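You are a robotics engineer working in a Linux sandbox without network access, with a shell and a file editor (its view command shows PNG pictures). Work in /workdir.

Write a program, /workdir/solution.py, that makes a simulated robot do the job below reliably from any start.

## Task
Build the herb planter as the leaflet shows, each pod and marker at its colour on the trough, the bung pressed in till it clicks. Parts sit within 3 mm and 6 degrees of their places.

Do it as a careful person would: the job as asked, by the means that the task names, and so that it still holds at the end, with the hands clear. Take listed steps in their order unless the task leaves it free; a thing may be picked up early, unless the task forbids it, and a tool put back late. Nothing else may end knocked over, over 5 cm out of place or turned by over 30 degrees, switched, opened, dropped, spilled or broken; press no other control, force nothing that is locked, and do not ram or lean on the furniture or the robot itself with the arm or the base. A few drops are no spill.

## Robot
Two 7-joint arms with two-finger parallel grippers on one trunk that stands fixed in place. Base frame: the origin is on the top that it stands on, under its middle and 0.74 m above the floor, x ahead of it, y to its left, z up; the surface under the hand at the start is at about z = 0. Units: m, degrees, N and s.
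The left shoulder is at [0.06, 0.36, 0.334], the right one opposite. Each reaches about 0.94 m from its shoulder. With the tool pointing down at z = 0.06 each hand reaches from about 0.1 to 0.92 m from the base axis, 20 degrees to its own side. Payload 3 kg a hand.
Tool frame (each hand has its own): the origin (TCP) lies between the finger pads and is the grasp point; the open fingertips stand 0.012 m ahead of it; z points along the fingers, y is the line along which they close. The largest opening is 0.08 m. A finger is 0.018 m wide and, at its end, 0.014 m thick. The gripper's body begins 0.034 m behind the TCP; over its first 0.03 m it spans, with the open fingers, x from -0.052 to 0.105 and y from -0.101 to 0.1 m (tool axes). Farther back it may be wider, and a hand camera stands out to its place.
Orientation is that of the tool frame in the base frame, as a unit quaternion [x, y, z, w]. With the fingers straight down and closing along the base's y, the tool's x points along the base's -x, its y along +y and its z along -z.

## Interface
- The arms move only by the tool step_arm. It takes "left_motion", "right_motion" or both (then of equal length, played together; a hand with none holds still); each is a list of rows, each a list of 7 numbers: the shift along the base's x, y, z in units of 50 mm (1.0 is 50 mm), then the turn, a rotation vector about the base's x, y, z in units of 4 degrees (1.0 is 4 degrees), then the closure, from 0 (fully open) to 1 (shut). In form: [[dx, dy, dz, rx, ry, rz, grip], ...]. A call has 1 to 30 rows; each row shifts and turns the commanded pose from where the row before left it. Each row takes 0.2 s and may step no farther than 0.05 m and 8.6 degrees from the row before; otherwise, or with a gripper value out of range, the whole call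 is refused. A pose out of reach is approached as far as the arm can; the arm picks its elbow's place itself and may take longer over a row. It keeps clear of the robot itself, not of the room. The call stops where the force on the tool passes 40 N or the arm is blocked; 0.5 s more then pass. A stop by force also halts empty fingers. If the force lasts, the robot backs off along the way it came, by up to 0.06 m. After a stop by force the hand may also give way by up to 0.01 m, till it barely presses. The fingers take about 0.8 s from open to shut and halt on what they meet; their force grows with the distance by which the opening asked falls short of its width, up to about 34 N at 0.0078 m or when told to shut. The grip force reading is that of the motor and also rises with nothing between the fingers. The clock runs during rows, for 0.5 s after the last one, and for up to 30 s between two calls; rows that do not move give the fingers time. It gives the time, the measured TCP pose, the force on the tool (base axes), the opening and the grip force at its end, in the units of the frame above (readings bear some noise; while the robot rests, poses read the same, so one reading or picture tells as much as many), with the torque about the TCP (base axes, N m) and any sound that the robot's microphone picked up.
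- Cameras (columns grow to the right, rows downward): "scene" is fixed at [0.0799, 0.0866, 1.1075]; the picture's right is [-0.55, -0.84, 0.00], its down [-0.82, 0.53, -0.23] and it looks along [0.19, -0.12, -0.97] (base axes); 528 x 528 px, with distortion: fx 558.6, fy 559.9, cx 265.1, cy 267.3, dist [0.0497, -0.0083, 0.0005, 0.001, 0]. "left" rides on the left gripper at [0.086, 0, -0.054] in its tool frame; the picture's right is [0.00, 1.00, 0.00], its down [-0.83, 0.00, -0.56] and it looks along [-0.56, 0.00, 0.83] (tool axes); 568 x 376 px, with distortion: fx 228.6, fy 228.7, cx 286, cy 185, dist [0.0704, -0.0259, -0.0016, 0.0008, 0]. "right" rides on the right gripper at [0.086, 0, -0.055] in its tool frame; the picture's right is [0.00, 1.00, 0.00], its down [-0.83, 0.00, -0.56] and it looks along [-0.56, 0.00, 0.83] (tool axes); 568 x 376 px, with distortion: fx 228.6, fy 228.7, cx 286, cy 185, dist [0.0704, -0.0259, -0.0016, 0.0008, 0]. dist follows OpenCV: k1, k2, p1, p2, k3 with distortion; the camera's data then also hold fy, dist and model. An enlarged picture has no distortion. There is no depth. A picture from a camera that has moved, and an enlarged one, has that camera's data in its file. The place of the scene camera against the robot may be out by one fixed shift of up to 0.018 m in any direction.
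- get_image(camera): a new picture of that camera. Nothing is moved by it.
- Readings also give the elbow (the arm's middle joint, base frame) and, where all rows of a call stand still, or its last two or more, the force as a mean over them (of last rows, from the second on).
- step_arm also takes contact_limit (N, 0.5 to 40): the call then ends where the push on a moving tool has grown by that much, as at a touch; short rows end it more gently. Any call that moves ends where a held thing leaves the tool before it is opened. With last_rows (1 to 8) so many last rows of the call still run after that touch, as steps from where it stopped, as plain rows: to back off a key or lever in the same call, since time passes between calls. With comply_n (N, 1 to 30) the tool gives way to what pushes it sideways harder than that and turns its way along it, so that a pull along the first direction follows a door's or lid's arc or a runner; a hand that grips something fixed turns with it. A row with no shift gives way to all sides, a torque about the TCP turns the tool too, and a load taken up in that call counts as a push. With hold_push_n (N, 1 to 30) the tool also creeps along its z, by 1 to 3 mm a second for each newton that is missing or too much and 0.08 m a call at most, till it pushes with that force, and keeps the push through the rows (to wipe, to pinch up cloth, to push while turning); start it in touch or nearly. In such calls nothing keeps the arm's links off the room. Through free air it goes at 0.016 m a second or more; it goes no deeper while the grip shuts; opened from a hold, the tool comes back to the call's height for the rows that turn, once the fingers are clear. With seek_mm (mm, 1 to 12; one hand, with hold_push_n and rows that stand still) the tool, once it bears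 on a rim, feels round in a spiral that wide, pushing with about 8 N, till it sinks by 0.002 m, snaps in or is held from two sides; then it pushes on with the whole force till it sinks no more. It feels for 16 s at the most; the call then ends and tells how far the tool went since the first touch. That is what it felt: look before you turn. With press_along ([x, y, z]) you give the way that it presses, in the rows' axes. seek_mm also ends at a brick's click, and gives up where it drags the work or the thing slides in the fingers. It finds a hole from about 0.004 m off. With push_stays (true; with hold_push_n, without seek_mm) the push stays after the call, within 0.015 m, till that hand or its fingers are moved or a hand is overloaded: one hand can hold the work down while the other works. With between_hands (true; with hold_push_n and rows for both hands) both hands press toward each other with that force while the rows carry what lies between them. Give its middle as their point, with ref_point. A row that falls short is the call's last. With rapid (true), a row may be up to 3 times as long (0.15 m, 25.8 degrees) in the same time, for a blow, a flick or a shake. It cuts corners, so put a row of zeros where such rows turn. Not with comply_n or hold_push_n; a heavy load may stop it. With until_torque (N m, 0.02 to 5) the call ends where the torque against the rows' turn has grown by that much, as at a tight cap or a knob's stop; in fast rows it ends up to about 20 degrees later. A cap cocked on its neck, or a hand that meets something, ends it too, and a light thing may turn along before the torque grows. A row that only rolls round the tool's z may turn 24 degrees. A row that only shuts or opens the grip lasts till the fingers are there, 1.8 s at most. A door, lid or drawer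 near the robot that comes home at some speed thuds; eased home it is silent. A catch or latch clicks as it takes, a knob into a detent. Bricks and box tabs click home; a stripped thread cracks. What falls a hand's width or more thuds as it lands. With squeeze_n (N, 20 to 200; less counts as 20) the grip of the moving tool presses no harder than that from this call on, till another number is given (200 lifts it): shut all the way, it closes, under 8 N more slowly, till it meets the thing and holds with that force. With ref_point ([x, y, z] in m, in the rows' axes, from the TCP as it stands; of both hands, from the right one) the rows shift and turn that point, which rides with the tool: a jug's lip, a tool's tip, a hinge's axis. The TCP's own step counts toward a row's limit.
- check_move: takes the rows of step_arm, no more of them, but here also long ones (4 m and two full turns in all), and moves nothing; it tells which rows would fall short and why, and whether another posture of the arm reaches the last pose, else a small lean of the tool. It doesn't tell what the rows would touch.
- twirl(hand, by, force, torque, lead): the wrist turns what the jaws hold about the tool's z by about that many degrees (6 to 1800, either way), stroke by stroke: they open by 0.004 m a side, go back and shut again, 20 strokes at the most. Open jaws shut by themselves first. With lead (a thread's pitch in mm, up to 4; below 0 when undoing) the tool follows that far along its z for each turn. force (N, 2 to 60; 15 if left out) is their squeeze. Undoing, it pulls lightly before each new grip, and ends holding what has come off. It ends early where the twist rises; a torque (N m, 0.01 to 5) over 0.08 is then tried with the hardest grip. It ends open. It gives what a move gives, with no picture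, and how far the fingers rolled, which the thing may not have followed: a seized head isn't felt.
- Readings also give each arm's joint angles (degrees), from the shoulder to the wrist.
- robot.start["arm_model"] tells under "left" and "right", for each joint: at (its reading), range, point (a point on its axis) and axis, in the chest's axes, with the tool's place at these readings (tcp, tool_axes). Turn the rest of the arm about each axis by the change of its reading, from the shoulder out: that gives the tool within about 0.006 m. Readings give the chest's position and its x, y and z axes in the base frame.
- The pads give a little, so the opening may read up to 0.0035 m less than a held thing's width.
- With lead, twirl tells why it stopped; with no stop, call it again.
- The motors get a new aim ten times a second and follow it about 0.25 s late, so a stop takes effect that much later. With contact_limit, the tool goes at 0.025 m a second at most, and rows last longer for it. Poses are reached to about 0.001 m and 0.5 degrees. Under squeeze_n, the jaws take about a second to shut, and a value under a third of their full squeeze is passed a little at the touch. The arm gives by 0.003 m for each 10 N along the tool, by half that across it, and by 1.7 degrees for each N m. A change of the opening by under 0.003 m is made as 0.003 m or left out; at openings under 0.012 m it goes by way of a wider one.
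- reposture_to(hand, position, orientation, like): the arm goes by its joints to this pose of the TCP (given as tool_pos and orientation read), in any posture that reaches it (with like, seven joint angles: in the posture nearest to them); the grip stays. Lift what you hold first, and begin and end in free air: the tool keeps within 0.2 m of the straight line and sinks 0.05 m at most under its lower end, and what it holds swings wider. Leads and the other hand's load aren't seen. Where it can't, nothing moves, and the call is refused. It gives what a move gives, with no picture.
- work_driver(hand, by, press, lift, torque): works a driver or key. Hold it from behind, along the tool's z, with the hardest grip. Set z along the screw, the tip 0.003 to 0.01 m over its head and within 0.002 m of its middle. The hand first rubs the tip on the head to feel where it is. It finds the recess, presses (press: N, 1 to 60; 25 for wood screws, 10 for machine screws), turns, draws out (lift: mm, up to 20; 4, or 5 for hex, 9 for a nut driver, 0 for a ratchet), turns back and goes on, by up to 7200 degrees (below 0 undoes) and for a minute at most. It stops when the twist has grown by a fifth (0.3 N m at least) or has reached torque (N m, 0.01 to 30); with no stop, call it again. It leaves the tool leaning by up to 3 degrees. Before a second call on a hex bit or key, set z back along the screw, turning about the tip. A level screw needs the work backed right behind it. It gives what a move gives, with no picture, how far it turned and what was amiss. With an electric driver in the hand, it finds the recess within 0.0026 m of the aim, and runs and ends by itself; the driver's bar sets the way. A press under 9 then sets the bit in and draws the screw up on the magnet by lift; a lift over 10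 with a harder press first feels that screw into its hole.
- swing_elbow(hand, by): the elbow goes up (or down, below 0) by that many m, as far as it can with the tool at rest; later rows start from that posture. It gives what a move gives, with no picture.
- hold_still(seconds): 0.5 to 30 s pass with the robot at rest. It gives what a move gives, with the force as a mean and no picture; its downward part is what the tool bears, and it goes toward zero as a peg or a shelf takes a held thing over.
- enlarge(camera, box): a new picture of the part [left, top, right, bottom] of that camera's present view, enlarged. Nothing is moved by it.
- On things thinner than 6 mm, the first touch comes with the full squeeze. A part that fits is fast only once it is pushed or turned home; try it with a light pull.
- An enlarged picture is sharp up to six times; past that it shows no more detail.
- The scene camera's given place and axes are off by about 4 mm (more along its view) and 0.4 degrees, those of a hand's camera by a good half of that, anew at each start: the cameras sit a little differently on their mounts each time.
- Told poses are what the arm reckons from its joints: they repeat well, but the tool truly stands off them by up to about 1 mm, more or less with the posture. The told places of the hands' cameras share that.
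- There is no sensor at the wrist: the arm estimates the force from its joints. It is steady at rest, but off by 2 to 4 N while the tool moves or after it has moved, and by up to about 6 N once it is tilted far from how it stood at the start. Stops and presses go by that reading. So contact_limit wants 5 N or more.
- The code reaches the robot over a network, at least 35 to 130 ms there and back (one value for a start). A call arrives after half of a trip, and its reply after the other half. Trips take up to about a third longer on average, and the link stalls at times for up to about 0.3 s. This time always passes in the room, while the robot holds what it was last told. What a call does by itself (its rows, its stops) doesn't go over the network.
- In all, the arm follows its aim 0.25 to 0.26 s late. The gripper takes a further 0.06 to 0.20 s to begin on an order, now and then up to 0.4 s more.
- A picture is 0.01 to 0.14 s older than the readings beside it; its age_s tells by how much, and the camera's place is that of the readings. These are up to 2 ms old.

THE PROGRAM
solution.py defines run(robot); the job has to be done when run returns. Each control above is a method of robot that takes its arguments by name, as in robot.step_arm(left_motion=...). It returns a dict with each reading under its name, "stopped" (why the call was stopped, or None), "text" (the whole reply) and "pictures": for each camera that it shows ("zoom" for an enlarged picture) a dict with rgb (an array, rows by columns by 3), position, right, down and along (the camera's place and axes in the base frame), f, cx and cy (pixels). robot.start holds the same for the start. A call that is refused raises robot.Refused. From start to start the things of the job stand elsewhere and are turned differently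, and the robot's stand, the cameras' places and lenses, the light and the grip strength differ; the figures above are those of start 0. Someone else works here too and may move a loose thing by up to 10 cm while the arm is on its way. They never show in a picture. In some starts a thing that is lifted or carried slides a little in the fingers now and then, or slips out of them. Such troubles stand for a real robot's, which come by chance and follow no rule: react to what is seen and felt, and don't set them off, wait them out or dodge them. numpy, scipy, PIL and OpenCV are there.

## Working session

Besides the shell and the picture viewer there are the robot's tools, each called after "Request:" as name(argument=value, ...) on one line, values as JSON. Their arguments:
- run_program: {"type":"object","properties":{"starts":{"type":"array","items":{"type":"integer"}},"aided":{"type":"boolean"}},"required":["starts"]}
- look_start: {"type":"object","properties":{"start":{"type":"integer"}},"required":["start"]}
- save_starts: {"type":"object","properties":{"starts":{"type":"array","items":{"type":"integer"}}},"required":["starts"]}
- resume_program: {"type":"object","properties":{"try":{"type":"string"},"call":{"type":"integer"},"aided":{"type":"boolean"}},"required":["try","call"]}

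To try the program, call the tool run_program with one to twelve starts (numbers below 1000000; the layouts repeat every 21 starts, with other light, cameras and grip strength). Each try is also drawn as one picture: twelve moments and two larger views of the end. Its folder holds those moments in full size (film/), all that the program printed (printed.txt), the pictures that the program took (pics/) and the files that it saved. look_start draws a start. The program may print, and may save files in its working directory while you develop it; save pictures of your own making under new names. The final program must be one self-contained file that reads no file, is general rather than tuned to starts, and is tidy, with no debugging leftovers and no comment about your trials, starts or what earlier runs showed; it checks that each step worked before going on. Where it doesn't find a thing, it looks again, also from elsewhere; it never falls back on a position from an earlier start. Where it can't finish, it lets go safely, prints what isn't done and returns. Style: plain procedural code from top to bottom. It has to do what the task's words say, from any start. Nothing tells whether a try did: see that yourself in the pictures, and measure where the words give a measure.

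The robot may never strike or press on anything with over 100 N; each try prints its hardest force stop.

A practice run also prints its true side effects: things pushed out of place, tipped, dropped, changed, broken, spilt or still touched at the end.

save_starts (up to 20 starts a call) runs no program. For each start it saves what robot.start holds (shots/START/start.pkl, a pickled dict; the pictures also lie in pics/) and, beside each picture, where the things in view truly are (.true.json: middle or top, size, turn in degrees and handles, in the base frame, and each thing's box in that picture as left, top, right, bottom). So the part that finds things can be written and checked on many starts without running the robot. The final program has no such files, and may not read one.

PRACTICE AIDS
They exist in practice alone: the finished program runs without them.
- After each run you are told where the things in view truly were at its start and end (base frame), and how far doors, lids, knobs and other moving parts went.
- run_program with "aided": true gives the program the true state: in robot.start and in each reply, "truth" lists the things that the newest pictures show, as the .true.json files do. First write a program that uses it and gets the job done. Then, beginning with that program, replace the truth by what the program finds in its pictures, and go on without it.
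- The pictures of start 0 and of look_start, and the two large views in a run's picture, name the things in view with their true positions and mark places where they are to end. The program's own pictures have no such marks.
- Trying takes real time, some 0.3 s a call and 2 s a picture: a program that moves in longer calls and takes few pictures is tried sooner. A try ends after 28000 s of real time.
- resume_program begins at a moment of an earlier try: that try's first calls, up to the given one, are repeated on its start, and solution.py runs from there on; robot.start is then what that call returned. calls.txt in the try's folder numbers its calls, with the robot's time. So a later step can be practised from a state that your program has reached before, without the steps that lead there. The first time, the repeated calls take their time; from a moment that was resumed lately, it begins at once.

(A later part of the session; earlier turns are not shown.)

```bash
cd /workdir && cat src/80_handle.py
```

```text
# ---------------------------------------------------------------- taking and placing

GENTLE_GRIP, FIRM_GRIP = 20, 200
TOUCH = 7
LIGHT_PUSH = 10
BUNG_PUSHES = (30, 35, 40)
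SHUT_TIPS = 12.8
LOW_EYE = TOP + 55

# The plate's way in: how far its lowest corner is from its place along, across and up, and the plate's two tilts.
PLATE_WAY = [(2.5, 2.5, 10, 2, 7), (2.5, 2.5, 3, 2, 7), (-1.2, 2.5, 3, 2, 7), (-1.2, 2.5, 3, 0, 7),
             (-0.5, -1.4, 3, 0, 7), (-0.5, -1.4, 3, 0, 0), (-0.3, -0.5, 3, 0, 0)]


def go_to(hand, joints):
    there = travel(hand, joints)
    play(hand, [np.zeros(6)] * (1 if there else 5))
    if not there:
        raise Setback('the %s arm found no free way' % hand)


def come_down(hand, tool, way, height, leeway=0):
    """Lines the tool up with a pose where it is, then comes down along a way to a height over it, slowly at the end.
    Gives how far above that height it has ended, as after a touch; some leeway may be allowed for that."""
    start = aim_of(hand)
    above = max(height, (start[:3, 3] - tool[:3, 3]) @ way)
    stops = [start] + [shifted(tool, way * level) for level in (above, min(above, max(height, 7)), height)]
    rows = [row for one, two, stride in zip(stops, stops[1:], (5, 4.5, 1.5)) for row in rows_to(one, two, stride)]
    play(hand, rows + [np.zeros(6)], contact_limit=TOUCH + 2)
    miss = (tool_of(hand) - stops[-1])[:3, 3]
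    if np.linalg.norm(miss - way * np.clip(miss @ way, 0, leeway)) > 3.2:
        now['missed'][hand].append(tool)
        raise Setback('the %s hand was held up on its way down' % hand)
    return miss @ way


def rise(hand):
    """Takes a hand, with what it holds, straight up until it is clear of everything; after a stop it starts anew."""
    for _ in range(3):
        scene = scene_for(hand)
        tools = np.array([shifted(tool_of(hand), height * UP) for height in range(0, 260, 10)])
        clear = ball_gap(scene['solids'], tools, scene['balls']) > 19
        top = tools[clear.argmax() if clear.any() else 12]
        slow = shifted(tools[0], UP * min(18, top[2, 3] - tools[0][2, 3]))
        if clear[0] or not play(hand, rows_to(tools[0], slow, 6) + rows_to(slow, top, 15) + [np.zeros(6)]):
            return


def refit(views, part, spreads):
    """Corrects a loose part's pose from close views. One that stood square is taken to stand so still, unless they
    speak against it; in its holder it cannot lean far. If the last view should show it and does not, it is lost."""
    kind, hiders = part['kind'], solids_around(part)
    if fit(views[-1:], kind, part['pose'], [[0.1] * 6], hiders)[2] < 20:
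        return
    score, pose = rated(views, part, part['pose'], spreads)
    if score < SURE:
        other_score, other = best_rest(views, part, pose, (0, MAT_TOP, TOP))
        if other_score > max(SURE, 1.3 * score):
            score, pose = other_score, other
    score, pose = grounded(views, part, score, pose)
    if tilt_of(part['pose']) < 1 < tilt_of(pose):
        square = rated(views, part, part['pose'], [[*spread[:2], 1, 0.2, 0.2, spread[5]] for spread in spreads])
        homes = np.reshape(HOLDER_PLACES.get(family(kind), []), (-1, 3))
        in_holder = (np.linalg.norm(carry(now['mat'], homes) - square[1][:3, 3], axis=1) < 5).any()
        leans = not (in_holder and tilt_of(pose) > 6) and outdoes(views, kind, pose, square[1], hiders)
        if square[0] > LIKELY and not leans:
            score, pose = square
    if min(score, fit(views[-1:], kind, pose, [[0.5] * 6], hiders, slack=0.5)[0]) < 0.8 * LIKELY:
        lose(part, 'is not where it was')
    part['pose'] = levelled(kind, pose)


def take(plan):
    """Looks at a part from above, then from nearer, grips it and lifts it."""
    part, hand, hold = plan['part'], plan['hand'], plan['hold']
    kind = part['kind']
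    set_jaws(hand, hold['width'] + SPARE_OPENING)
    go_to(hand, plan['joints'])
    pose, way, views = plan['pose'], unit((plan['top'] - plan['tool'])[:3, 3]), []
    for height, spreads in ((24, [[6, 6, 2, 5, 5, 8], [2, 2, 1.5, 4, 4, 3]]), (0, [[1.5, 1.5, 1.5, 3, 3, 2]])):
        views.append(close_up(hand, box_of(part), 6 + height / 2))
        refit(views, part, spreads)
        pose = spun_like(kind, part['pose'], pose)
        tool = pose @ hold['tool']
        balls = np.vstack([PALM_BALLS, finger_balls(opening_of(hand))])
        if np.linalg.norm((tool - plan['tool'])[:3, 3]) > 12 or ball_gap(solids_around(part), tool, balls) < -1.5:
            raise Setback('the %s has to be taken another way' % kind)
        if come_down(hand, tool, way, height, hold['leeway']) > 0.8 and not height:
            play(hand, [np.append(0.8 * way, np.zeros(3)), np.zeros(6)])
    for squeeze in (GENTLE_GRIP, FIRM_GRIP) if kind in ('bar', 'post', 'bung') else (GENTLE_GRIP,):
        set_jaws(hand, 0, squeeze_n=squeeze)
    if not -4 < opening_of(hand) - hold['width'] < 2:
        set_jaws(hand, max(opening_of(hand), hold['width']) + SPARE_OPENING)
        now['missed'][hand].append(tool)
        raise Setback('the fingers did not close on the %s' % kind)
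    in_hand = inverse(tool_of(hand)) @ pose
    in_hand[1, 3] -= carry(in_hand, hold['tool'][:3, 3])[1]
    part.update({'in hand': in_hand, 'gripped': in_hand, 'hold': hold, 'width': opening_of(hand),
                 'bound for': plan['goal']['step'], 'has stuck': False})
    now['held'][hand] = part
    attempt(rise, hand)


def look_in_hand(hand, views):
    """Measures how the part sits in the fingers: as it was gripped, unless the pictures show that it has slid or,
    beyond that, turned."""
    part, tool = now['held'][hand], tool_of(hand)
    kind, hiders, gripped = part['kind'], things_around(part), tool @ part['gripped']
    close = [0.8, 0.6, 0.8, 0.6, 0.5, 0.6]
    _, pose, _ = fit(views, kind, gripped, [close], hiders, tool, 0.15)
    for spreads in ([[2, 0.6, 3.5, 0.6, 0.5, 0.6], close], [[4, 1, 5, 2, 10, 3], [1.5, 0.6, 1.5, 1, 3, 1]]):
        _, rival, _ = best_of([fit(views, kind, shifted(gripped, -drop * UP), spreads, hiders, tool, 0.15)
                               for drop in (1, 6, 12)])
        if outdoes(views, kind, rival, pose, hiders):
            pose, part['gripped'] = rival, inverse(tool) @ rival
    part.update({'pose': pose, 'in hand': inverse(tool) @ pose})


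def track_trough(views, part):
    """Corrects the trough's pose from close views round a part; tells whether they show it. The farther it seems to
    have moved, the better the match has to be."""
    hiders = [solid for other in now['parts'] if other['pose'] is not None
              for solid in placed(other['pose'], solids_of(other['kind']))]
    pivot = frame([*part['pose'][:2, 3], TOP], now['trough'][:3, :3])
    spreads = [[3, 3, 1, 0.1, 0.1, 1], [0.7, 0.7, 0.7, 0.1, 0.1, 0.3]]
    score, pose, seen = fit(views, 'trough', now['trough'], spreads, hiders, pivot, 0.15)
    moved = np.linalg.norm(carry(pose, corners_of('trough')) - carry(now['trough'], corners_of('trough')), axis=1).max()
    if score > LIKELY + min(moved, 4.5) / 20 and seen > 12:
        set_trough(pose)
        return True
    return False


def look_at_trough(hand, views):
    """Gives how the trough's pose has changed, by some views or else by a wider one. If it has gone from its place,
    it is sought anew."""
    before, part = now['trough'], now['held'][hand]
    if not (track_trough(views, part) or track_trough([close_up(hand, carry(before, corners_of('trough')))], part)):
        regain_trough(hand)
        raise Setback('the trough was not where it had been')
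    return now['trough'] @ inverse(before)


def peer_from(hand, offset):
    """Measures the trough from a little way off, where it shows better, and comes back; gives how it has changed."""
    row = np.append(offset, np.zeros(3)) / 4
    play(hand, [row] * 4 + [np.zeros(6)] * 2)
    change = look_at_trough(hand, [])
    play(hand, [-row] * 4 + [np.zeros(6)] * 2)
    return change


def eye_height(hand):
    return (tool_of(hand) @ MOUNT[hand])[2, 3]


def line_up(hand, pose, step):
    """Looks at the held part and its seat, comes down to just over the rim, and looks again until the part stands
    square over it. Gives the part's pose at the seat as it is seen from there. The bar hides its seat, and a camera
    that is nearly level with the trough's top cannot tell where a seat is, so these look from elsewhere first."""
    part = now['held'][hand]
    kind, planned = part['kind'], part['in hand']
    depth = depth_of(kind) if step else 0
    if step and kind == 'bar':
        pose = peer_from(hand, -55 * now['trough'][:3, 1]) @ pose
    elif step and eye_height(hand) < LOW_EYE + 3:
        pose = peer_from(hand, (LOW_EYE + 45 - eye_height(hand)) * UP) @ pose
    for look in range(4):
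        views = [close_up(hand, box_of(part))]
        seat_shows = step and kind != 'bar' and eye_height(hand) > LOW_EYE
        if seat_shows:
            mouth = [(x, y, depth + z) for x in (-30, 30) for y in (-30, 30) for z in (0, 20)]
            views.append(close_up(hand, carry(pose, mouth)))
        look_in_hand(hand, views)
        if seat_shows:
            pose = look_at_trough(hand, views) @ pose
        if np.linalg.norm(turn_between(planned, part['in hand'])) > 6:
            raise Setback('the %s has turned in the fingers' % kind)
        pose = spun_like(kind, pose, part['pose'])
        askew = np.linalg.norm(turn_between(part['pose'], pose))
        if look and askew < 0.3 + 0.15 * look and np.linalg.norm((pose - part['pose'])[:2, 3]) < 2:
            break
        come_down(hand, pose @ inverse(part['in hand']), UP, depth + 5)
    return pose


def sink(hand, place):
    """Takes the TCP over a place, then down to it until it touches, slowly at both ends; gives how far short it is."""
    start = aim_of(hand)
    over = frame([*place[:2], start[2, 3]], start[:3, :3])
    way = max(0, start[2, 3] - place[2] + 1.5)
    stops = [shifted(over, -UP * depth) for depth in (0, min(9, way), max(min(9, way), way - 6), way)]
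    rows = rows_to(start, over, 2)
    for upper, lower, stride in zip(stops, stops[1:], (1, 3.5, 1)):
        rows += rows_to(upper, lower, stride)
    play(hand, rows + [np.zeros(6)], contact_limit=TOUCH)
    return tool_of(hand)[2, 3] - place[2]


def tuck_in(hand, pose):
    """Gets the plate, which has hardly any play, past the rim: a corner dips in first, then an end and a side are
    slid to their walls and laid level. Gives the TCP's place for the plate's seat."""
    in_hand = now['held'][hand]['in hand']
    sides = np.sign([inverse(in_hand)[0, 3], inverse(in_hand)[1, 0], 1])
    corner, tools = corners_of('plate')[-1] * sides * [1, 1, 0], [aim_of(hand)]
    for along, across, up, pitch, roll in PLATE_WAY:
        tipped = frame(corner + sides * [-along, -across, up], rot(1, sides[0] * pitch) @ rot(0, -sides[1] * roll))
        tools.append(pose @ tipped @ frame(-corner) @ inverse(in_hand))
    rows = [row for one, two in zip(tools, tools[1:]) for row in rows_to(one, two, 1)]
    if play(hand, rows + [np.zeros(6)], contact_limit=2 * TOUCH):
        raise Setback('the plate has caught on the rim')
    return tools[-1][:3, 3] - PLATE_WAY[-1][2] * UP


def insert(hand, place, short):
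    """Lowers the held part into its seat. Where it catches, it is pushed a little and, unless it is the plate, which
    would jam, it feels round. One that stops well inside for a second time may have slid in the fingers, and is left
    for a look to judge."""
    part = now['held'][hand]
    kind, depth = part['kind'], depth_of(part['kind'])
    usual = (short + 1.5, short + max(2, depth / 7))
    wanted, allowed = {'plate': (0.6, 0.6), 'bung': (depth - 2, depth - 2)}.get(kind, usual)
    if part['has stuck']:
        allowed = max(allowed, 0.4 * depth)
    left = sink(hand, place)
    if left > wanted:
        play(hand, [np.zeros(6)] * 6, hold_push_n=LIGHT_PUSH, press_along=[0, 0, -1])
        left = sink(hand, np.append(aim_of(hand)[:2, 3], place[2]))
    if left > allowed and kind != 'plate':
        play(hand, [np.zeros(6)] * 3, hold_push_n=LIGHT_PUSH, seek_mm=3, press_along=[0, 0, -1])
        left = sink(hand, np.append(aim_of(hand)[:2, 3], place[2]))
    if left > allowed:
        part['has stuck'] = True
        raise Setback('the %s stuck %.0f mm short of its seat' % (kind, left))


def let_go(hand):
    part = now['held'][hand]
    set_jaws(hand, part['width'] + SPARE_OPENING)
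    now['held'][hand] = None
    rise(hand)
    part['pose'] = levelled(part['kind'], settled(part))


def put(hand, goal):
    """Carries the held part over its goal, lines it up, lowers it until it sits, and lets go."""
    part, step = now['held'][hand], goal['step']
    kind = part['kind']
    holds = [{'tool': inverse(part['in hand']), 'width': part['width']}]
    if np.abs(carry(part['hold']['tool'] @ part['in hand'], corners_of(kind)) - corners_of(kind)).max() < 3:
        holds.append(part['hold'])
    stances = (stance(hand, part, ways_to_put(part, hold, goal), joints_of(hand)) for hold in holds)
    chosen = next(filter(None, stances), None)
    if chosen is None:
        raise Setback('the %s cannot be put there as it is held' % kind)
    go_to(hand, chosen['joints'])
    short = chosen['pose'][2, 3] - seat_pose(step)[2, 3] if step else 0
    pose = line_up(hand, shifted(chosen['pose'], -short * UP), step)
    place = pose[:3, 3] - tool_of(hand)[:3, :3] @ part['in hand'][:3, 3]
    now['heard'], part['bound for'] = '', step
    if step:
        insert(hand, tuck_in(hand, pose) if kind == 'plate' else place, short)
    else:
        sink(hand, place)
    let_go(hand)
    part['shifts'] += 1
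    if step:
        part.update(pose=levelled(kind, pose), seat=None if step['spare'] else step, checked=False)


def carry_to_spot(hand):
    """Takes the held part over a free spot, turning it only about the vertical."""
    part = now['held'][hand]
    middle = box_of(part).mean(0)
    tools = [frame([*spot[:2], middle[2]], rot(2, yaw)) @ shifted(tool_of(hand), -middle)
             for spot in free_spots(part, 5) for yaw in range(0, 360, 30)]
    joints = best_posture(hand, tools) if tools else None
    if joints is not None:
        go_to(hand, joints)


def set_down(hand):
    """Frees a hand of its part on a free spot: in one of the ways that it can rest, or failing that as it is held."""
    part = now['held'][hand]
    for tilt in sorted(RESTS[family(part['kind'])], key=lambda rest: abs(rest - tilt_of(part['pose']))):
        for goal in resting_goals(part, tilt) if now['held'][hand] else []:
            if now['held'][hand]:
                attempt(put, hand, goal)
    if now['held'][hand]:
        attempt(carry_to_spot, hand)
    if now['held'][hand]:
        part['bound for'] = None
        sink(hand, tool_of(hand)[:3, 3] - UP * (box_of(part)[:, 2].min() + 5))
        let_go(hand)
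        lose(part, 'has been set down as it was held')


def attempt(action, *arguments):
    """Gives an action's result, or None after a setback, from which the hands back off."""
    try:
        return action(*arguments)
    except Setback as setback:
        print('Setback: %s.' % setback)
    for hand in HANDS:
        attempt(rise, hand)
    return None


def has_clicked():
    return 'snap' in now['heard'] or 'click' in now['heard']


def press_home(part, push):
    """Presses the bung with the shut fingertips until it clicks or, unheard, stands no higher than when it is home."""
    head = corners_of('bung')[-1, 2] + SHUT_TIPS
    ways = ways_to_take(part, {'tool': frame([0, 0, head + depth_of('bung') + 2], DOWN), 'width': -SPARE_OPENING})
    stances = {hand: stance(hand, part, ways, joints_of(hand)) for hand in HANDS}
    chosen = cheapest(dict(option, hand=hand) for hand, option in stances.items() if option)
    if chosen is None:
        raise Setback('the bung cannot be reached')
    hand, home = chosen['hand'], np.append(chosen['tool'][:2, 3], SEAT_HEIGHTS['bung'][0] + head)
    set_jaws(hand, 0, squeeze_n=GENTLE_GRIP)
    go_to(hand, chosen['joints'])
    come_down(hand, chosen['tool'], UP, 3)
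    sink(hand, home)
    play(hand, [[0, 0, -1, 0, 0, 0]] * 26, contact_limit=push)
    left = tool_of(hand)[2, 3] - home[2]
    rise(hand)
    if not has_clicked() and abs(left) > 1.5:
        raise Setback('the bung has not clicked home')
    return True


def seated_pose(views, part):
    """How well some views show a part that has been put on its seat, and its pose there."""
    track_trough(views, part)
    kind, hiders = part['kind'], solids_around(part)
    seated = fit(views, kind, part['pose'], [[1.2, 1.2, 1.2, 1.5, 1.5, 1]], hiders)
    spreads = [[4, 4, 5, 7, 7, 2], [1.5, 1.5, 1.5, 2, 2, 1]]
    loose = best_of([fit(views, kind, shifted(part['pose'], height * UP), spreads, hiders) for height in (0, 7, 14)])
    score, pose, seen = loose if outdoes(views, kind, loose[1], seated[1], hiders) else seated
    return score * min(1, seen / 20), pose


def confirm(part):
    """Checks in a picture that a part sits at its seat, and from other sides as well if there is doubt, if it has
    stuck before, or if it is the bar, whose far end does not show from where it was let go."""
    hands = sorted(HANDS, key=lambda hand: np.linalg.norm((tool_of(hand) - part['pose'])[:3, 3]))
    score, pose = seated_pose([close_up(hands[0], box_of(part), 25)], part)
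    views, more = [], views_round(part, hands)
    fewest = 2 if part['has stuck'] else 1 if part['kind'] == 'bar' else 0
    for count in range(3):
        if score > SURE and sits_at(part['seat'], pose) and count >= fewest:
            return
        views += islice(more, 1)
        score, pose = seated_pose(views, part)
    if score < (SURE + LIKELY) / 2:
        lose(part, 'does not show at its seat')
    if not sits_at(part['seat'], pose):
        part.update(pose=levelled(part['kind'], pose), seat=None)
        raise Setback('the %s does not sit right' % part['kind'])
```

```bash
cd /workdir && cat src/70_plan.py src/40_move.py
```

```text
# ---------------------------------------------------------------- choosing how to hold a part

# For each kind: the point between the pads, the width there, how far ahead of the TCP it lies, and a cost.
GRIPS = {
    'plate': [((x, 0, 8), 23.2, 6, 0) for x in (-33, 33)],
    'basket': [((0, 0, 51), 52, 9.5, 0), ((0, 0, 35), 41, 4, 4), ((0, 0, 12), 36.5, 4, 12)],
    'pod': [((0, 0, 57), 34.6, 8.5, 0), ((0, 0, 48), 34.6, 4, 3), ((0, 0, 14), 30, 4, 12)],
    'dome': [((0, 0, 48), 16, 7, 0), ((0, 0, 22), 59, 4, 5)],
    'marker': [((0, 0, 36), 34, 3, 0), ((0, 0, 25), 34, 3, 8)],
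    'bung': [((0, 0, 15), 27.5, 6, 0), ((0, 0, 4), 21.2, 8, 10)],
    'tube': [((0, 0, z), 19.6, 3, cost) for z, cost in ((74, 0), (42, 12), (12, 14))],
    'float': [((0, 0, 93), 12.5, 5, 0), ((0, 0, 50), 5, 5, 14), ((0, 0, 11), 13, 5, 12)],
    'post': [((0, 0, z), 14, 4, cost) for z, cost in ((145, 0), (100, 1), (55, 12), (15, 14))],
    'bar': [((x, 0, 6.5), 32, 6, 0) for x in (-120, 120)],
}
ENDWISE_GRIPS = {'marker': [((0, 0, 23), 45.6, 11, 20)]}
SPARE_OPENING = 10.0
STEEPEST = 61.0
EASY, HARD = 12, 36
HEIGHTS = np.array([0, 6, 14, 25, 40, 55, 70, 85, 100, 120, 145, 175, 210.0])


def turns_of(kind):
    """The turns about its axis after which a part is the same as before."""
    return frame(axes=rot(2, np.arange(0, 360, 15) if is_round(kind) else [0]))


def own_gap(kind, tools, opening):
    """The room between the hand, at some poses in a part's frame, and that part. Fingers go into the plate's holes."""
    balls = PALM_BALLS if kind == 'plate' else np.vstack([PALM_BALLS, finger_balls(opening)])
    return ball_gap(solids_of(kind), tools, balls, 3)


@lru_cache(None)
def holds_of(kind):
    """The ways to hold a part: the tool's pose in the part's frame, the width and a cost."""
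    holds = []
    tilts = {'plate': [0], 'bar': [0, -10, 10, -20, 20]}.get(kind, np.arange(-180, 180, 7.5))
    spins = [0] if is_round(kind) else [0, 180] if kind == 'bar' else [90, 270]
    grips = [(grip, rot(2, spin)) for grip in GRIPS[family(kind)] for spin in spins]
    grips += [(grip, rot(0, roll)) for grip in ENDWISE_GRIPS.get(family(kind), []) for roll in (-90, 90)]
    for (point, width, depth, cost), across in grips:
        for tilt in tilts:
            for side, ahead in [(side, ahead) for side in (0, -5, 5) for ahead in {depth, (depth + 11) / 2, 11}]:
                axes = across @ rot(1, tilt) @ DOWN
                tool = frame(point - axes @ [side, 0, ahead], axes)
                blind = kind == 'bar' and point[0] * axes[0, 0] < 0
                if not blind and own_gap(kind, tool, width + 7) > 2:
                    holds.append({'tool': tool, 'width': width, 'leeway': max(0, 6 - ahead),
                                  'cost': cost + abs(side) / 2.5 + (ahead - depth) / 2})
    return holds


def tight_holds(part, grip):
    """For a round part that stands too near to something for the usual holds: the roomiest of many random ones."""
    kind, solids, chance = part['kind'], solids_around(part), np.random.default_rng(3)
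    point, width, depth, _ = grip
    low, high = np.array([-360, -14, -180, -6, depth]), np.array([360, 14, 180, 6, 12])
    trials = chance.uniform(low, high, (40000, 5))
    for scatter in (1, 0.6, 0.4, 0.2):
        spin, roll, tilt, side, ahead = trials.T[..., None]
        axes = (rot(2, spin) @ rot(0, roll) @ rot(1, tilt) @ DOWN)[:, 0]
        holds = frame(point - side * axes[:, :, 0] - ahead * axes[:, :, 2], axes)
        usable = lean_cost(part['pose'] @ holds) < np.inf
        trials, holds, tools = trials[usable], holds[usable], part['pose'] @ holds[usable]
        room = np.min([ball_gap(solids, tools, PALM_BALLS, 10) - 2.4, ball_gap(BODY, tools, HULL_BALLS) - 26,
                       3 * ball_gap(solids, tools, finger_balls(width + SPARE_OPENING), 4) - 2,
                       3 * own_gap(kind, holds, width + 8) - 2], 0)
        costs = np.abs(trials[:, 1]) / 5 + np.maximum(0, 6 - room)
        best = np.argsort(costs)[:300]
        changes = scatter * chance.normal(0, [6, 3, 5, 2, 1], (15, len(best), 5))
        trials = np.clip(trials[best] + changes, low, high).reshape(-1, 5)
    return [{'tool': holds[k], 'width': width, 'leeway': 0, 'cost': costs[k]} for k in best if room[k] > 0]


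def lean_cost(tools):
    """Low for a hand that points down and closes level; infinite where it leans too far."""
    lean, slope = angle(tools[..., :3, 2], -UP), np.abs(90 - angle(tools[..., :3, 1], UP))
    return np.where((lean < STEEPEST) & (slope < 27), lean / 10 + (lean / 35) ** 2 + slope / 4, np.inf)


def approaches(part, poses, hold, opening, costs, watch):
    """The free ways of the hand down to a part in one of these poses, with the points to watch in view. Each is a
    cost, the part's pose, and the tool's poses at the part and above it."""
    kind, solids = part['kind'], solids_around(part)
    balls = np.vstack([PALM_BALLS, finger_balls(opening)])
    wanted = np.where(balls[:, 2] < -33, 12, np.where(balls[:, 2] > 5, 1.5, 4.5))
    loaded = np.vstack([balls, load_balls(kind, inverse(hold['tool']))])
    costs = costs + lean_cost(poses @ hold['tool'])
    poses, costs = poses[costs < np.inf], costs[costs < np.inf]
    if not len(poses):
        return []
    tools, found = poses @ hold['tool'], []
    free = (ball_gap(solids, tools, balls, 3) > 0.4) & (ball_gap(BODY, tools, finger_balls(opening)) > 20)
    for pose, cost in zip(poses[free], costs[free]):
        tool = pose @ hold['tool']
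        path = np.array([shifted(tool, height * unit(UP - tool[2, 1] * tool[:3, 1])) for height in HEIGHTS])
        gaps = distance(solids, carry(path, loaded[:, :3]), 45) - loaded[:, 3]
        above = (gaps.min(1) > 17) & ((carry(path, loaded[:, :3])[..., 2] - loaded[:, 3]).min(1) > 94)
        above &= own_gap(kind, inverse(pose) @ path, opening) >= 3
        above &= HEIGHTS >= 40
        top = above.argmax()
        gaps = gaps[:top + 1, :len(balls)].min(0)
        if not above.any() or (gaps < wanted / 5).any() or own_gap(kind, inverse(pose) @ path, opening).min() < 0.2:
            continue
        eyes = (path[[3, top]] @ MOUNT['left'])[:, :3, 3]
        unseen = np.mean([hidden(solids, eye, carry(pose, watch)) for eye in eyes])
        cramped = np.maximum(0, 1 - gaps / wanted).max()
        found.append((cost + 10 * cramped ** 2 + 16 * unseen ** 2, pose, tool, path[top]))
    return found


def stance(hand, part, ways, near):
    """Of some ways down to a part, the one that an arm takes best from a posture; None if it can take none."""
    ways = [(cost + np.sum(miss_cost(hand, np.array([tool, top]))), pose, tool, top) for cost, pose, tool, top in ways]
    options = [(way, postures(hand, way[3], np.arange(-197.0, 108, 6))) for way in ways]
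    options = [(way, joints) for way, found in options for joints in found[joint_room(found) > 6]]
    if not options:
        return None
    joints = np.array([joints for _, joints in options])
    costs = [way[0] for way, _ in options] + posture_cost(hand, joints) + np.abs(joints - near).max(1) / 70
    order = np.argsort(costs)[:150]
    solids, best = solids_around(part), None
    for k in order[arm_gap(hand, joints[order], solids, REST) > 13][:16]:
        if best and costs[k] >= best['cost']:
            break
        _, pose, tool, top = options[k][0]
        track = follow(hand, joints[k], [shifted(top, (tool - top)[:3, 3] * share) for share in (1 / 3, 2 / 3, 1)])
        if track is not None and arm_gap(hand, track, solids, REST).min() > 10:
            cost = costs[k] + max(0, posture_cost(hand, track[-1]) - posture_cost(hand, joints[k]))
            cost += max(0, 35 - self_gap(hand, track, REST).min()) / 5
            if best is None or cost < best['cost']:
                best = {'cost': cost, 'pose': pose, 'tool': tool, 'top': top, 'joints': joints[k]}
    return best


def ways_to_take(part, hold):
    poses, watch = part['pose'] @ turns_of(part['kind']), surface_of(part['kind'])[::37]
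    return approaches(part, poses, hold, hold['width'] + SPARE_OPENING, np.zeros(len(poses)), watch)


def ways_to_put(part, hold, goal):
    """Where the fingers would be in the way at its seat, a part may be let go short of it."""
    opening, ways = hold['width'] + SPARE_OPENING, []
    shorts = [short for short in (0, 2.5, 6, 12) if short < depth_of(part['kind']) / 3] if goal['step'] else [0]
    for short in shorts:
        poses = shifted(goal['poses'], short * UP)
        found = approaches(part, poses, hold, opening, goal['costs'] + 1.5 * short, goal['watch'])
        ways += found
        if len(found) > len(goal['poses']) // 3:
            break
    return ways


def cheapest(plans):
    return min(filter(None, plans), key=lambda plan: plan['cost'], default=None)


def plan_move(part, goal, holds=None):
    """The best hand, hold and stance for taking a part so that it can be put at its goal; None if there is none."""
    starts = part['pose'] @ turns_of(part['kind'])
    holds = holds_of(part['kind']) if holds is None else holds
    bounds = [hold['cost'] + lean_cost(starts @ hold['tool']).min()
              + np.min(goal['costs'] + lean_cost(goal['poses'] @ hold['tool']), initial=np.inf) for hold in holds]
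    plans = []
    for k in np.argsort(bounds):
        if bounds[k] == np.inf or len(plans) > 5 or (plans and bounds[k] + 7 > min(plan['cost'] for plan in plans)):
            break
        takes = ways_to_take(part, holds[k])
        puts = takes and ways_to_put(part, holds[k], goal)
        for hand in HANDS if puts else []:
            taking = stance(hand, part, takes, joints_of(hand))
            putting = taking and stance(hand, part, puts, taking['joints'])
            if putting:
                cost = holds[k]['cost'] + taking['cost'] + putting['cost']
                plans.append(dict(taking, part=part, hand=hand, hold=holds[k], goal=goal, cost=cost))
    return cheapest(plans)


def seat_goal(part, step):
    """A part's seat on the trough as a goal. Flat parts keep the way they face, where they can, unless the seat is
    only a spare one."""
    kind, around = part['kind'], np.radians(np.arange(0, 360, 30))
    watch = np.stack([14 * np.cos(around), 14 * np.sin(around), np.full(12, depth_of(kind) + 2)], 1)
    any_way = is_round(kind) or step['spare']
    poses = seat_pose(step) @ frame(axes=rot(2, np.arange(0, 360, 15 if any_way else 180)))
    costs = 6.0 * (poses[:, :3, 0] @ part['pose'][:3, 0] < -0.5) * (not any_way) + EASY * step['spare']
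    return {'step': step, 'poses': poses, 'costs': costs, 'watch': watch}


def room_at(part, points):
    """How far some points are from all but the ground and a part."""
    return distance(BODY + now['fixtures'][1:] + things_around(part), points, 110)


def free_spots(part, count):
    """Places on the mat or the table, well away from other things, where a part can be set down."""
    spots = [(u, v, MAT_TOP) for u in range(-360, 341, 20) for v in range(-100, 121, 20)]
    spots = carry(now['mat'], spots + [(u, v, 0) for u in range(-200, 321, 20) for v in (-185, -205)])
    room = room_at(part, spots + 15 * UP)
    merit = room - np.linalg.norm(spots - part['pose'][:3, 3], axis=1) / 12 - np.maximum(0, 260 - spots[:, 0]) / 5
    merit[room < min(span_of(part['kind']) / 2 + 15, 100)] = -np.inf
    chosen = []
    while len(chosen) < count and merit.max() > -np.inf:
        chosen.append(spots[merit.argmax()])
        merit[np.linalg.norm(spots - chosen[-1], axis=1) < 70] = -np.inf
    return chosen


@lru_cache(None)
def handy_holds(kind, tilt):
    """A few holds by which a part that rests alone at a tilt can be taken and turned toward upright."""
    slant = tilt - min(tilt / 2, 45)
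    holds = sorted(holds_of(kind), key=lambda hold: abs(angle(hold['tool'][:3, 2], -UP) - slant) / 3 + hold['cost'])
    alone = {'kind': kind, 'pose': resting(kind, tilt, 0, [500, 1000, 0])}
    return list(islice((hold for hold in holds if ways_to_take(alone, hold)), 4))


def handiness(part, tilt, yaw, spot):
    """The cost of taking a part again after it has been left on a spot."""
    before, part['pose'] = part['pose'], resting(part['kind'], tilt, yaw, spot)
    ways = [way for hold in handy_holds(part['kind'], tilt) for way in ways_to_take(part, hold)]
    stances = [stance(hand, part, ways, FOLDED) for hand in HANDS]
    part['pose'] = before
    return min([chosen['cost'] for chosen in stances if chosen] + [60]) + tilt / 8


def spot_goal(part, tilt):
    """Free spots as a goal, with a part resting there at a tilt or, if it is squat, so near it that it settles."""
    kind, poses, costs = part['kind'], [], []
    offs = [0] if span_of(kind) > 70 else [0, -10, 10, 24] if tilt else [0, 10]
    options = []
    for spot in free_spots(part, 4):
        yaws = [yaw for yaw in range(0, 360, 30)
                if room_at(part, carry(resting(kind, tilt, yaw, spot), surface_of(kind, 11.0))).min() > 10]
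        alike = is_round(kind) and tilt % 180 == 0 and handiness(part, tilt, 0, spot)
        options += [(alike or handiness(part, tilt, yaw, spot), yaw, spot) for yaw in yaws]
    for cost, yaw, spot in sorted(options, key=lambda option: option[0])[:24]:
        for off in [off for off in offs if nearest_rest(kind, tilt + off) == tilt]:
            for spin in (90, 270) if is_round(kind) and tilt + off else (0,):
                poses.append(resting(kind, tilt + off, yaw, spot) @ frame(axes=rot(2, spin)))
                costs.append(cost + abs(off) / 4)
    return {'step': None, 'poses': np.reshape(poses, (-1, 4, 4)), 'costs': np.array(costs),
            'watch': middle_of(kind)[None]}


def resting_goals(part, tilt):
    """Where a part can be left for a while at a tilt. A marker stands only in a hole; those of the posts are free."""
    if family(part['kind']) == 'marker' and not tilt:
        return [seat_goal(part, {'kind': part['kind'], 'place': place, 'spare': True}) for place in POST_PLACES]
    return [spot_goal(part, tilt)]


def plan_to_spot(part):
    """A move after which a part lies better: nearer to upright, or in a roomier place. The more often it has been
    shifted, the less another move is worth that leaves its tilt as it is."""
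    kind, tilt_now = part['kind'], tilt_of(part['pose'])
    goals = [(tilt, goal) for tilt in RESTS[family(kind)] if tilt < tilt_now + 12 for goal in resting_goals(part, tilt)]
    plans = [(tilt, plan_move(part, goal)) for tilt, goal in goals]
    for grip in GRIPS[family(kind)] if is_round(kind) else []:
        if not any(plan for _, plan in plans):
            plans = [(tilt, plan_move(part, goal, tight_holds(part, grip))) for tilt, goal in goals[-1:]]
    plans = [(tilt, dict(plan, cost=plan['cost'] + 15 * part['shifts'] * (tilt > tilt_now - 12)))
             for tilt, plan in plans if plan]
    return min(plans, key=lambda entry: entry[1]['cost'] + entry[0] / 4)[1] if plans else None


def plan_to_clear(part, step):
    """A move that takes away the loose neighbour which keeps the hands from a part."""
    loose = [other for other in now['parts']
             if other is not part and other['pose'] is not None and other['seat'] is None]
    for other in sorted(loose, key=lambda other: np.linalg.norm((other['pose'] - part['pose'])[:2, 3]))[:4]:
        pose, other['pose'] = other['pose'], None
        helps = plan_move(part, seat_goal(part, step)) or plan_to_spot(part)
        other['pose'] = pose
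        plan = helps and plan_to_spot(other)
        if plan:
            return plan
    return None


def plan_step(step, parts):
    """The next move for a step: of one of these parts to its seat, or, where that is hard, one that prepares for it."""
    parts, best = sorted(parts, key=lambda part: -part['pose'][0, 3]), None
    for part in parts:
        if best is None or best['cost'] > EASY:
            best = cheapest([best, plan_move(part, seat_goal(part, step))])
    if best is None or best['cost'] > HARD:
        best = cheapest([best] + [plan_to_spot(part) for part in parts])
    return best or cheapest(plan_to_clear(part, step) for part in parts)
# ---------------------------------------------------------------- moving

def note(reply):
    if 'left_tool_pos' in reply:
        now['readings'] = reply
        now['seen tool'] = {}
        now['heard'] += str(reply.get('heard', ''))
    return reply


def reading(hand, name):
    return np.array(now['readings'][hand + '_' + name], float)


def joints_of(hand):
    return reading(hand, 'joint angles')


def opening_of(hand):
    return 1000 * float(reading(hand, 'opening'))


def tool_of(hand):
    """The tool's pose; a picture taken since the last move tells it more finely than the readings."""
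    if hand in now['seen tool']:
        return now['seen tool'][hand]
    return frame(1000 * reading(hand, 'tool_pos') + now['tool offset'][hand],
                 Rotation.from_quat(reading(hand, 'orientation')).as_matrix())


def aim_of(hand):
    """The commanded pose, round which the tool scatters by some tenths of a mm and up to half a degree."""
    return shifted(now['aim'][hand], now['tool offset'][hand])


def follow_slide(hand):
    """Reckons with a part that has slid down until the fingers have closed on a thinner piece of it."""
    part, tool = now['held'][hand], tool_of(hand)
    poses = shifted(np.tile(part['pose'], (60, 1, 1)), -np.arange(60.0)[:, None] * UP)
    pose = poses[np.argmax(own_gap(part['kind'], inverse(poses) @ tool, opening_of(hand) + 3.5) > 0)]
    in_hand = inverse(tool) @ pose
    part.update({'pose': pose, 'in hand': in_hand, 'gripped': in_hand, 'width': opening_of(hand)})
    raise Setback('the %s has slid down in the fingers' % part['kind'])


def check_held(hand, stopped):
    """Makes sure by the opening that a hand still has its part, if any. What has fallen near the trough may have
    knocked the parts that stand out of it, so these have to be checked again."""
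    part = now['held'][hand]
    if part is None:
        return
    narrowest = part['width'] - (2 if part['width'] < 16 else part['width'] / 2)
    if 'left the tool' in (stopped or '') or opening_of(hand) < narrowest:
        note(now['robot'].hold_still(seconds=1.5))
    part['pose'] = tool_of(hand) @ part['in hand']
    if opening_of(hand) >= narrowest:
        return
    if opening_of(hand) > 2:
        follow_slide(hand)
    now['held'][hand] = None
    if distance(placed(now['trough'], TROUGH_WALLS), box_of(part) * [1, 1, 0]).min() < 40:
        doubt(STANDING)
    lose(part, 'has slipped out of the fingers')


def play(hand, rows, **options):
    """Runs rows of shifts and turns and keeps track of the commanded pose; gives the reason for a stop."""
    rows = np.array(rows, float)
    rows[:, :3] = np.diff(rows[:, :3].cumsum(0).round(1), axis=0, prepend=0)
    for batch in np.split(rows, range(30, len(rows), 30)):
        motion = [[*(row[:3] / 50).tolist(), *(row[3:] / 4).tolist(), now['closure'][hand]] for row in batch]
        stopped = note(now['robot'].step_arm(**{hand + '_motion': motion}, **options))['stopped']
        path = [now['aim'][hand]]
        for step in np.repeat(batch / 8, 8, axis=0):
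            path.append(frame(path[-1][:3, 3] + step[:3], turn(step[3:]) @ path[-1][:3, :3]))
        reached = shifted(tool_of(hand), -now['tool offset'][hand])
        nearest = min(path, key=lambda pose: np.linalg.norm((pose - reached)[:3, 3]))
        gave_way = 'measured' in (stopped or '') or 'hold_push_n' in options
        astray = gave_way or np.linalg.norm((nearest - reached)[:3, 3]) > 2
        now['aim'][hand] = reached if astray else nearest if stopped else path[-1]
        check_held(hand, stopped)
        if stopped:
            return stopped
    return None


def rows_to(start, end, stride):
    step = np.concatenate([end[:3, 3] - start[:3, 3], turn_between(start, end)])
    count = int(np.ceil(max(1, np.linalg.norm(step[:3]) / stride, np.linalg.norm(step[3:]) / 5)))
    return [step / count] * count


def set_jaws(hand, opening, **options):
    now['closure'][hand] = float(np.clip(1 - opening / 80, 0, 1))
    return play(hand, [np.zeros(6)] * (5 if opening else 7), **options)


def scene_for(hand, other=None):
    """What a moving arm has to reckon with."""
    part = now['held'][hand]
    load = None if part is None else load_balls(part['kind'], part['in hand'])
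    balls = [PALM_BALLS, finger_balls(opening_of(hand))]
    return {'solids': solids_around(part) + FENCE + haunts(), 'load': load,
            'other': joints_of(OTHER[hand]) if other is None else other,
            'balls': np.vstack(balls + ([] if load is None else [load]))}


def glide(hand, tools):
    """Takes the tool through some poses by rows."""
    stops = [now['aim'][hand], *tools]
    play(hand, [row for start, end in zip(stops, stops[1:]) for row in rows_to(start, end, 30)] + [np.zeros(6)] * 2)


def reposture(hand, joints):
    """Asks the robot to go to a posture by its joints; tells whether it agreed to."""
    pose = tool_at(hand, joints)
    try:
        reply = note(now['robot'].reposture_to(hand=hand, position=(pose[:3, 3] / 1000).tolist(), like=joints.tolist(),
                                               orientation=Rotation.from_matrix(pose[:3, :3]).as_quat().tolist()))
    except now['robot'].Refused:
        return False
    now['aim'][hand] = shifted(tool_of(hand), -now['tool offset'][hand]) if reply['stopped'] else pose
    check_held(hand, reply['stopped'])
    return True


def swing(hand, joints, splits=5):
    """Goes to a posture in legs short enough for the tool to stay near a straight line and for the robot to agree;
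    the shortest go by rows. Tells whether the arm got there."""
    start = joints_of(hand)
    tools = tool_at(hand, joint_line(start, joints))
    places = tools[:, :3, 3]
    chord = places[0] + np.linspace(0, 1, len(places))[:, None] * (places[-1] - places[0])
    straight = np.linalg.norm(places - chord, axis=1).max() < 150 and places[:, 2].min() > places[[0, -1], 2].min() - 30
    if not (straight and reposture(hand, joints)):
        if splits and np.abs(joints - start).max() > 12:
            return swing(hand, (start + joints) / 2, splits - 1) and swing(hand, joints, splits - 1)
        glide(hand, tools[::-3][::-1])
    elbows = link_frames(hand, [joints, joints_of(hand)])[2][:, :3, 3]
    return np.linalg.norm(tool_of(hand)[:3, 3] - places[-1]) < 6 and np.linalg.norm(elbows[0] - elbows[1]) < 90


def miss_cost(hand, tools):
    """High for tool poses near those at which a hand has failed before."""
    marks = np.array([(0, 0, -150), (60, 0, 0)])
    aparts = [np.linalg.norm(carry(tools, marks) - carry(tool, marks), axis=-1).max(-1) for tool in now['missed'][hand]]
    return sum(30 * np.maximum(0, 1 - apart / 50) for apart in aparts)


def travel(hand, joints):
    """Goes to a posture through free air; the other arm makes way where it has to."""
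    if np.abs(joints - joints_of(hand)).max() < 1:
        return True
    scene = scene_for(hand)
    in_the_way = self_gap(hand, joint_line(joints_of(hand), joints)[::2], scene['other'], scene['load']).min() < 90
    if in_the_way and joints is not REST and np.abs(scene['other'] - REST).max() > 10:
        travel(OTHER[hand], REST)
        scene = scene_for(hand)
    route = joint_route(hand, joints_of(hand), joints, scene)
    if route is not None and all(swing(hand, stop) for stop in route):
        return True
    now['missed'][hand].append(tool_at(hand, joints))
    return False


def best_posture(hand, poses, costs=None):
    """The handiest free posture that gives one of these tool poses, or None."""
    scene = scene_for(hand, other=REST)
    poses = np.array(poses)
    costs = np.zeros(len(poses)) if costs is None else np.array(costs, float)
    costs = costs + miss_cost(hand, poses)
    free = ball_gap(scene['solids'], poses, scene['balls']) > 17
    options = [(postures(hand, pose, np.arange(-197.0, 108, 8)), cost) for pose, cost in zip(poses[free], costs[free])]
    if not options:
        return None
    joints = np.concatenate([found for found, _ in options])
    costs = np.concatenate([np.full(len(found), cost) for found, cost in options])
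    costs = costs + posture_cost(hand, joints) + np.abs(joints - joints_of(hand)).max(-1) / 60
    joints = joints[np.argsort(costs)][:400]
    joints = joints[joint_room(joints) > 4]
    if not len(joints):
        return None
    joints = joints[arm_gap(hand, joints, scene['solids'], REST, scene['load']) > 17]
    return joints[0] if len(joints) else None
```

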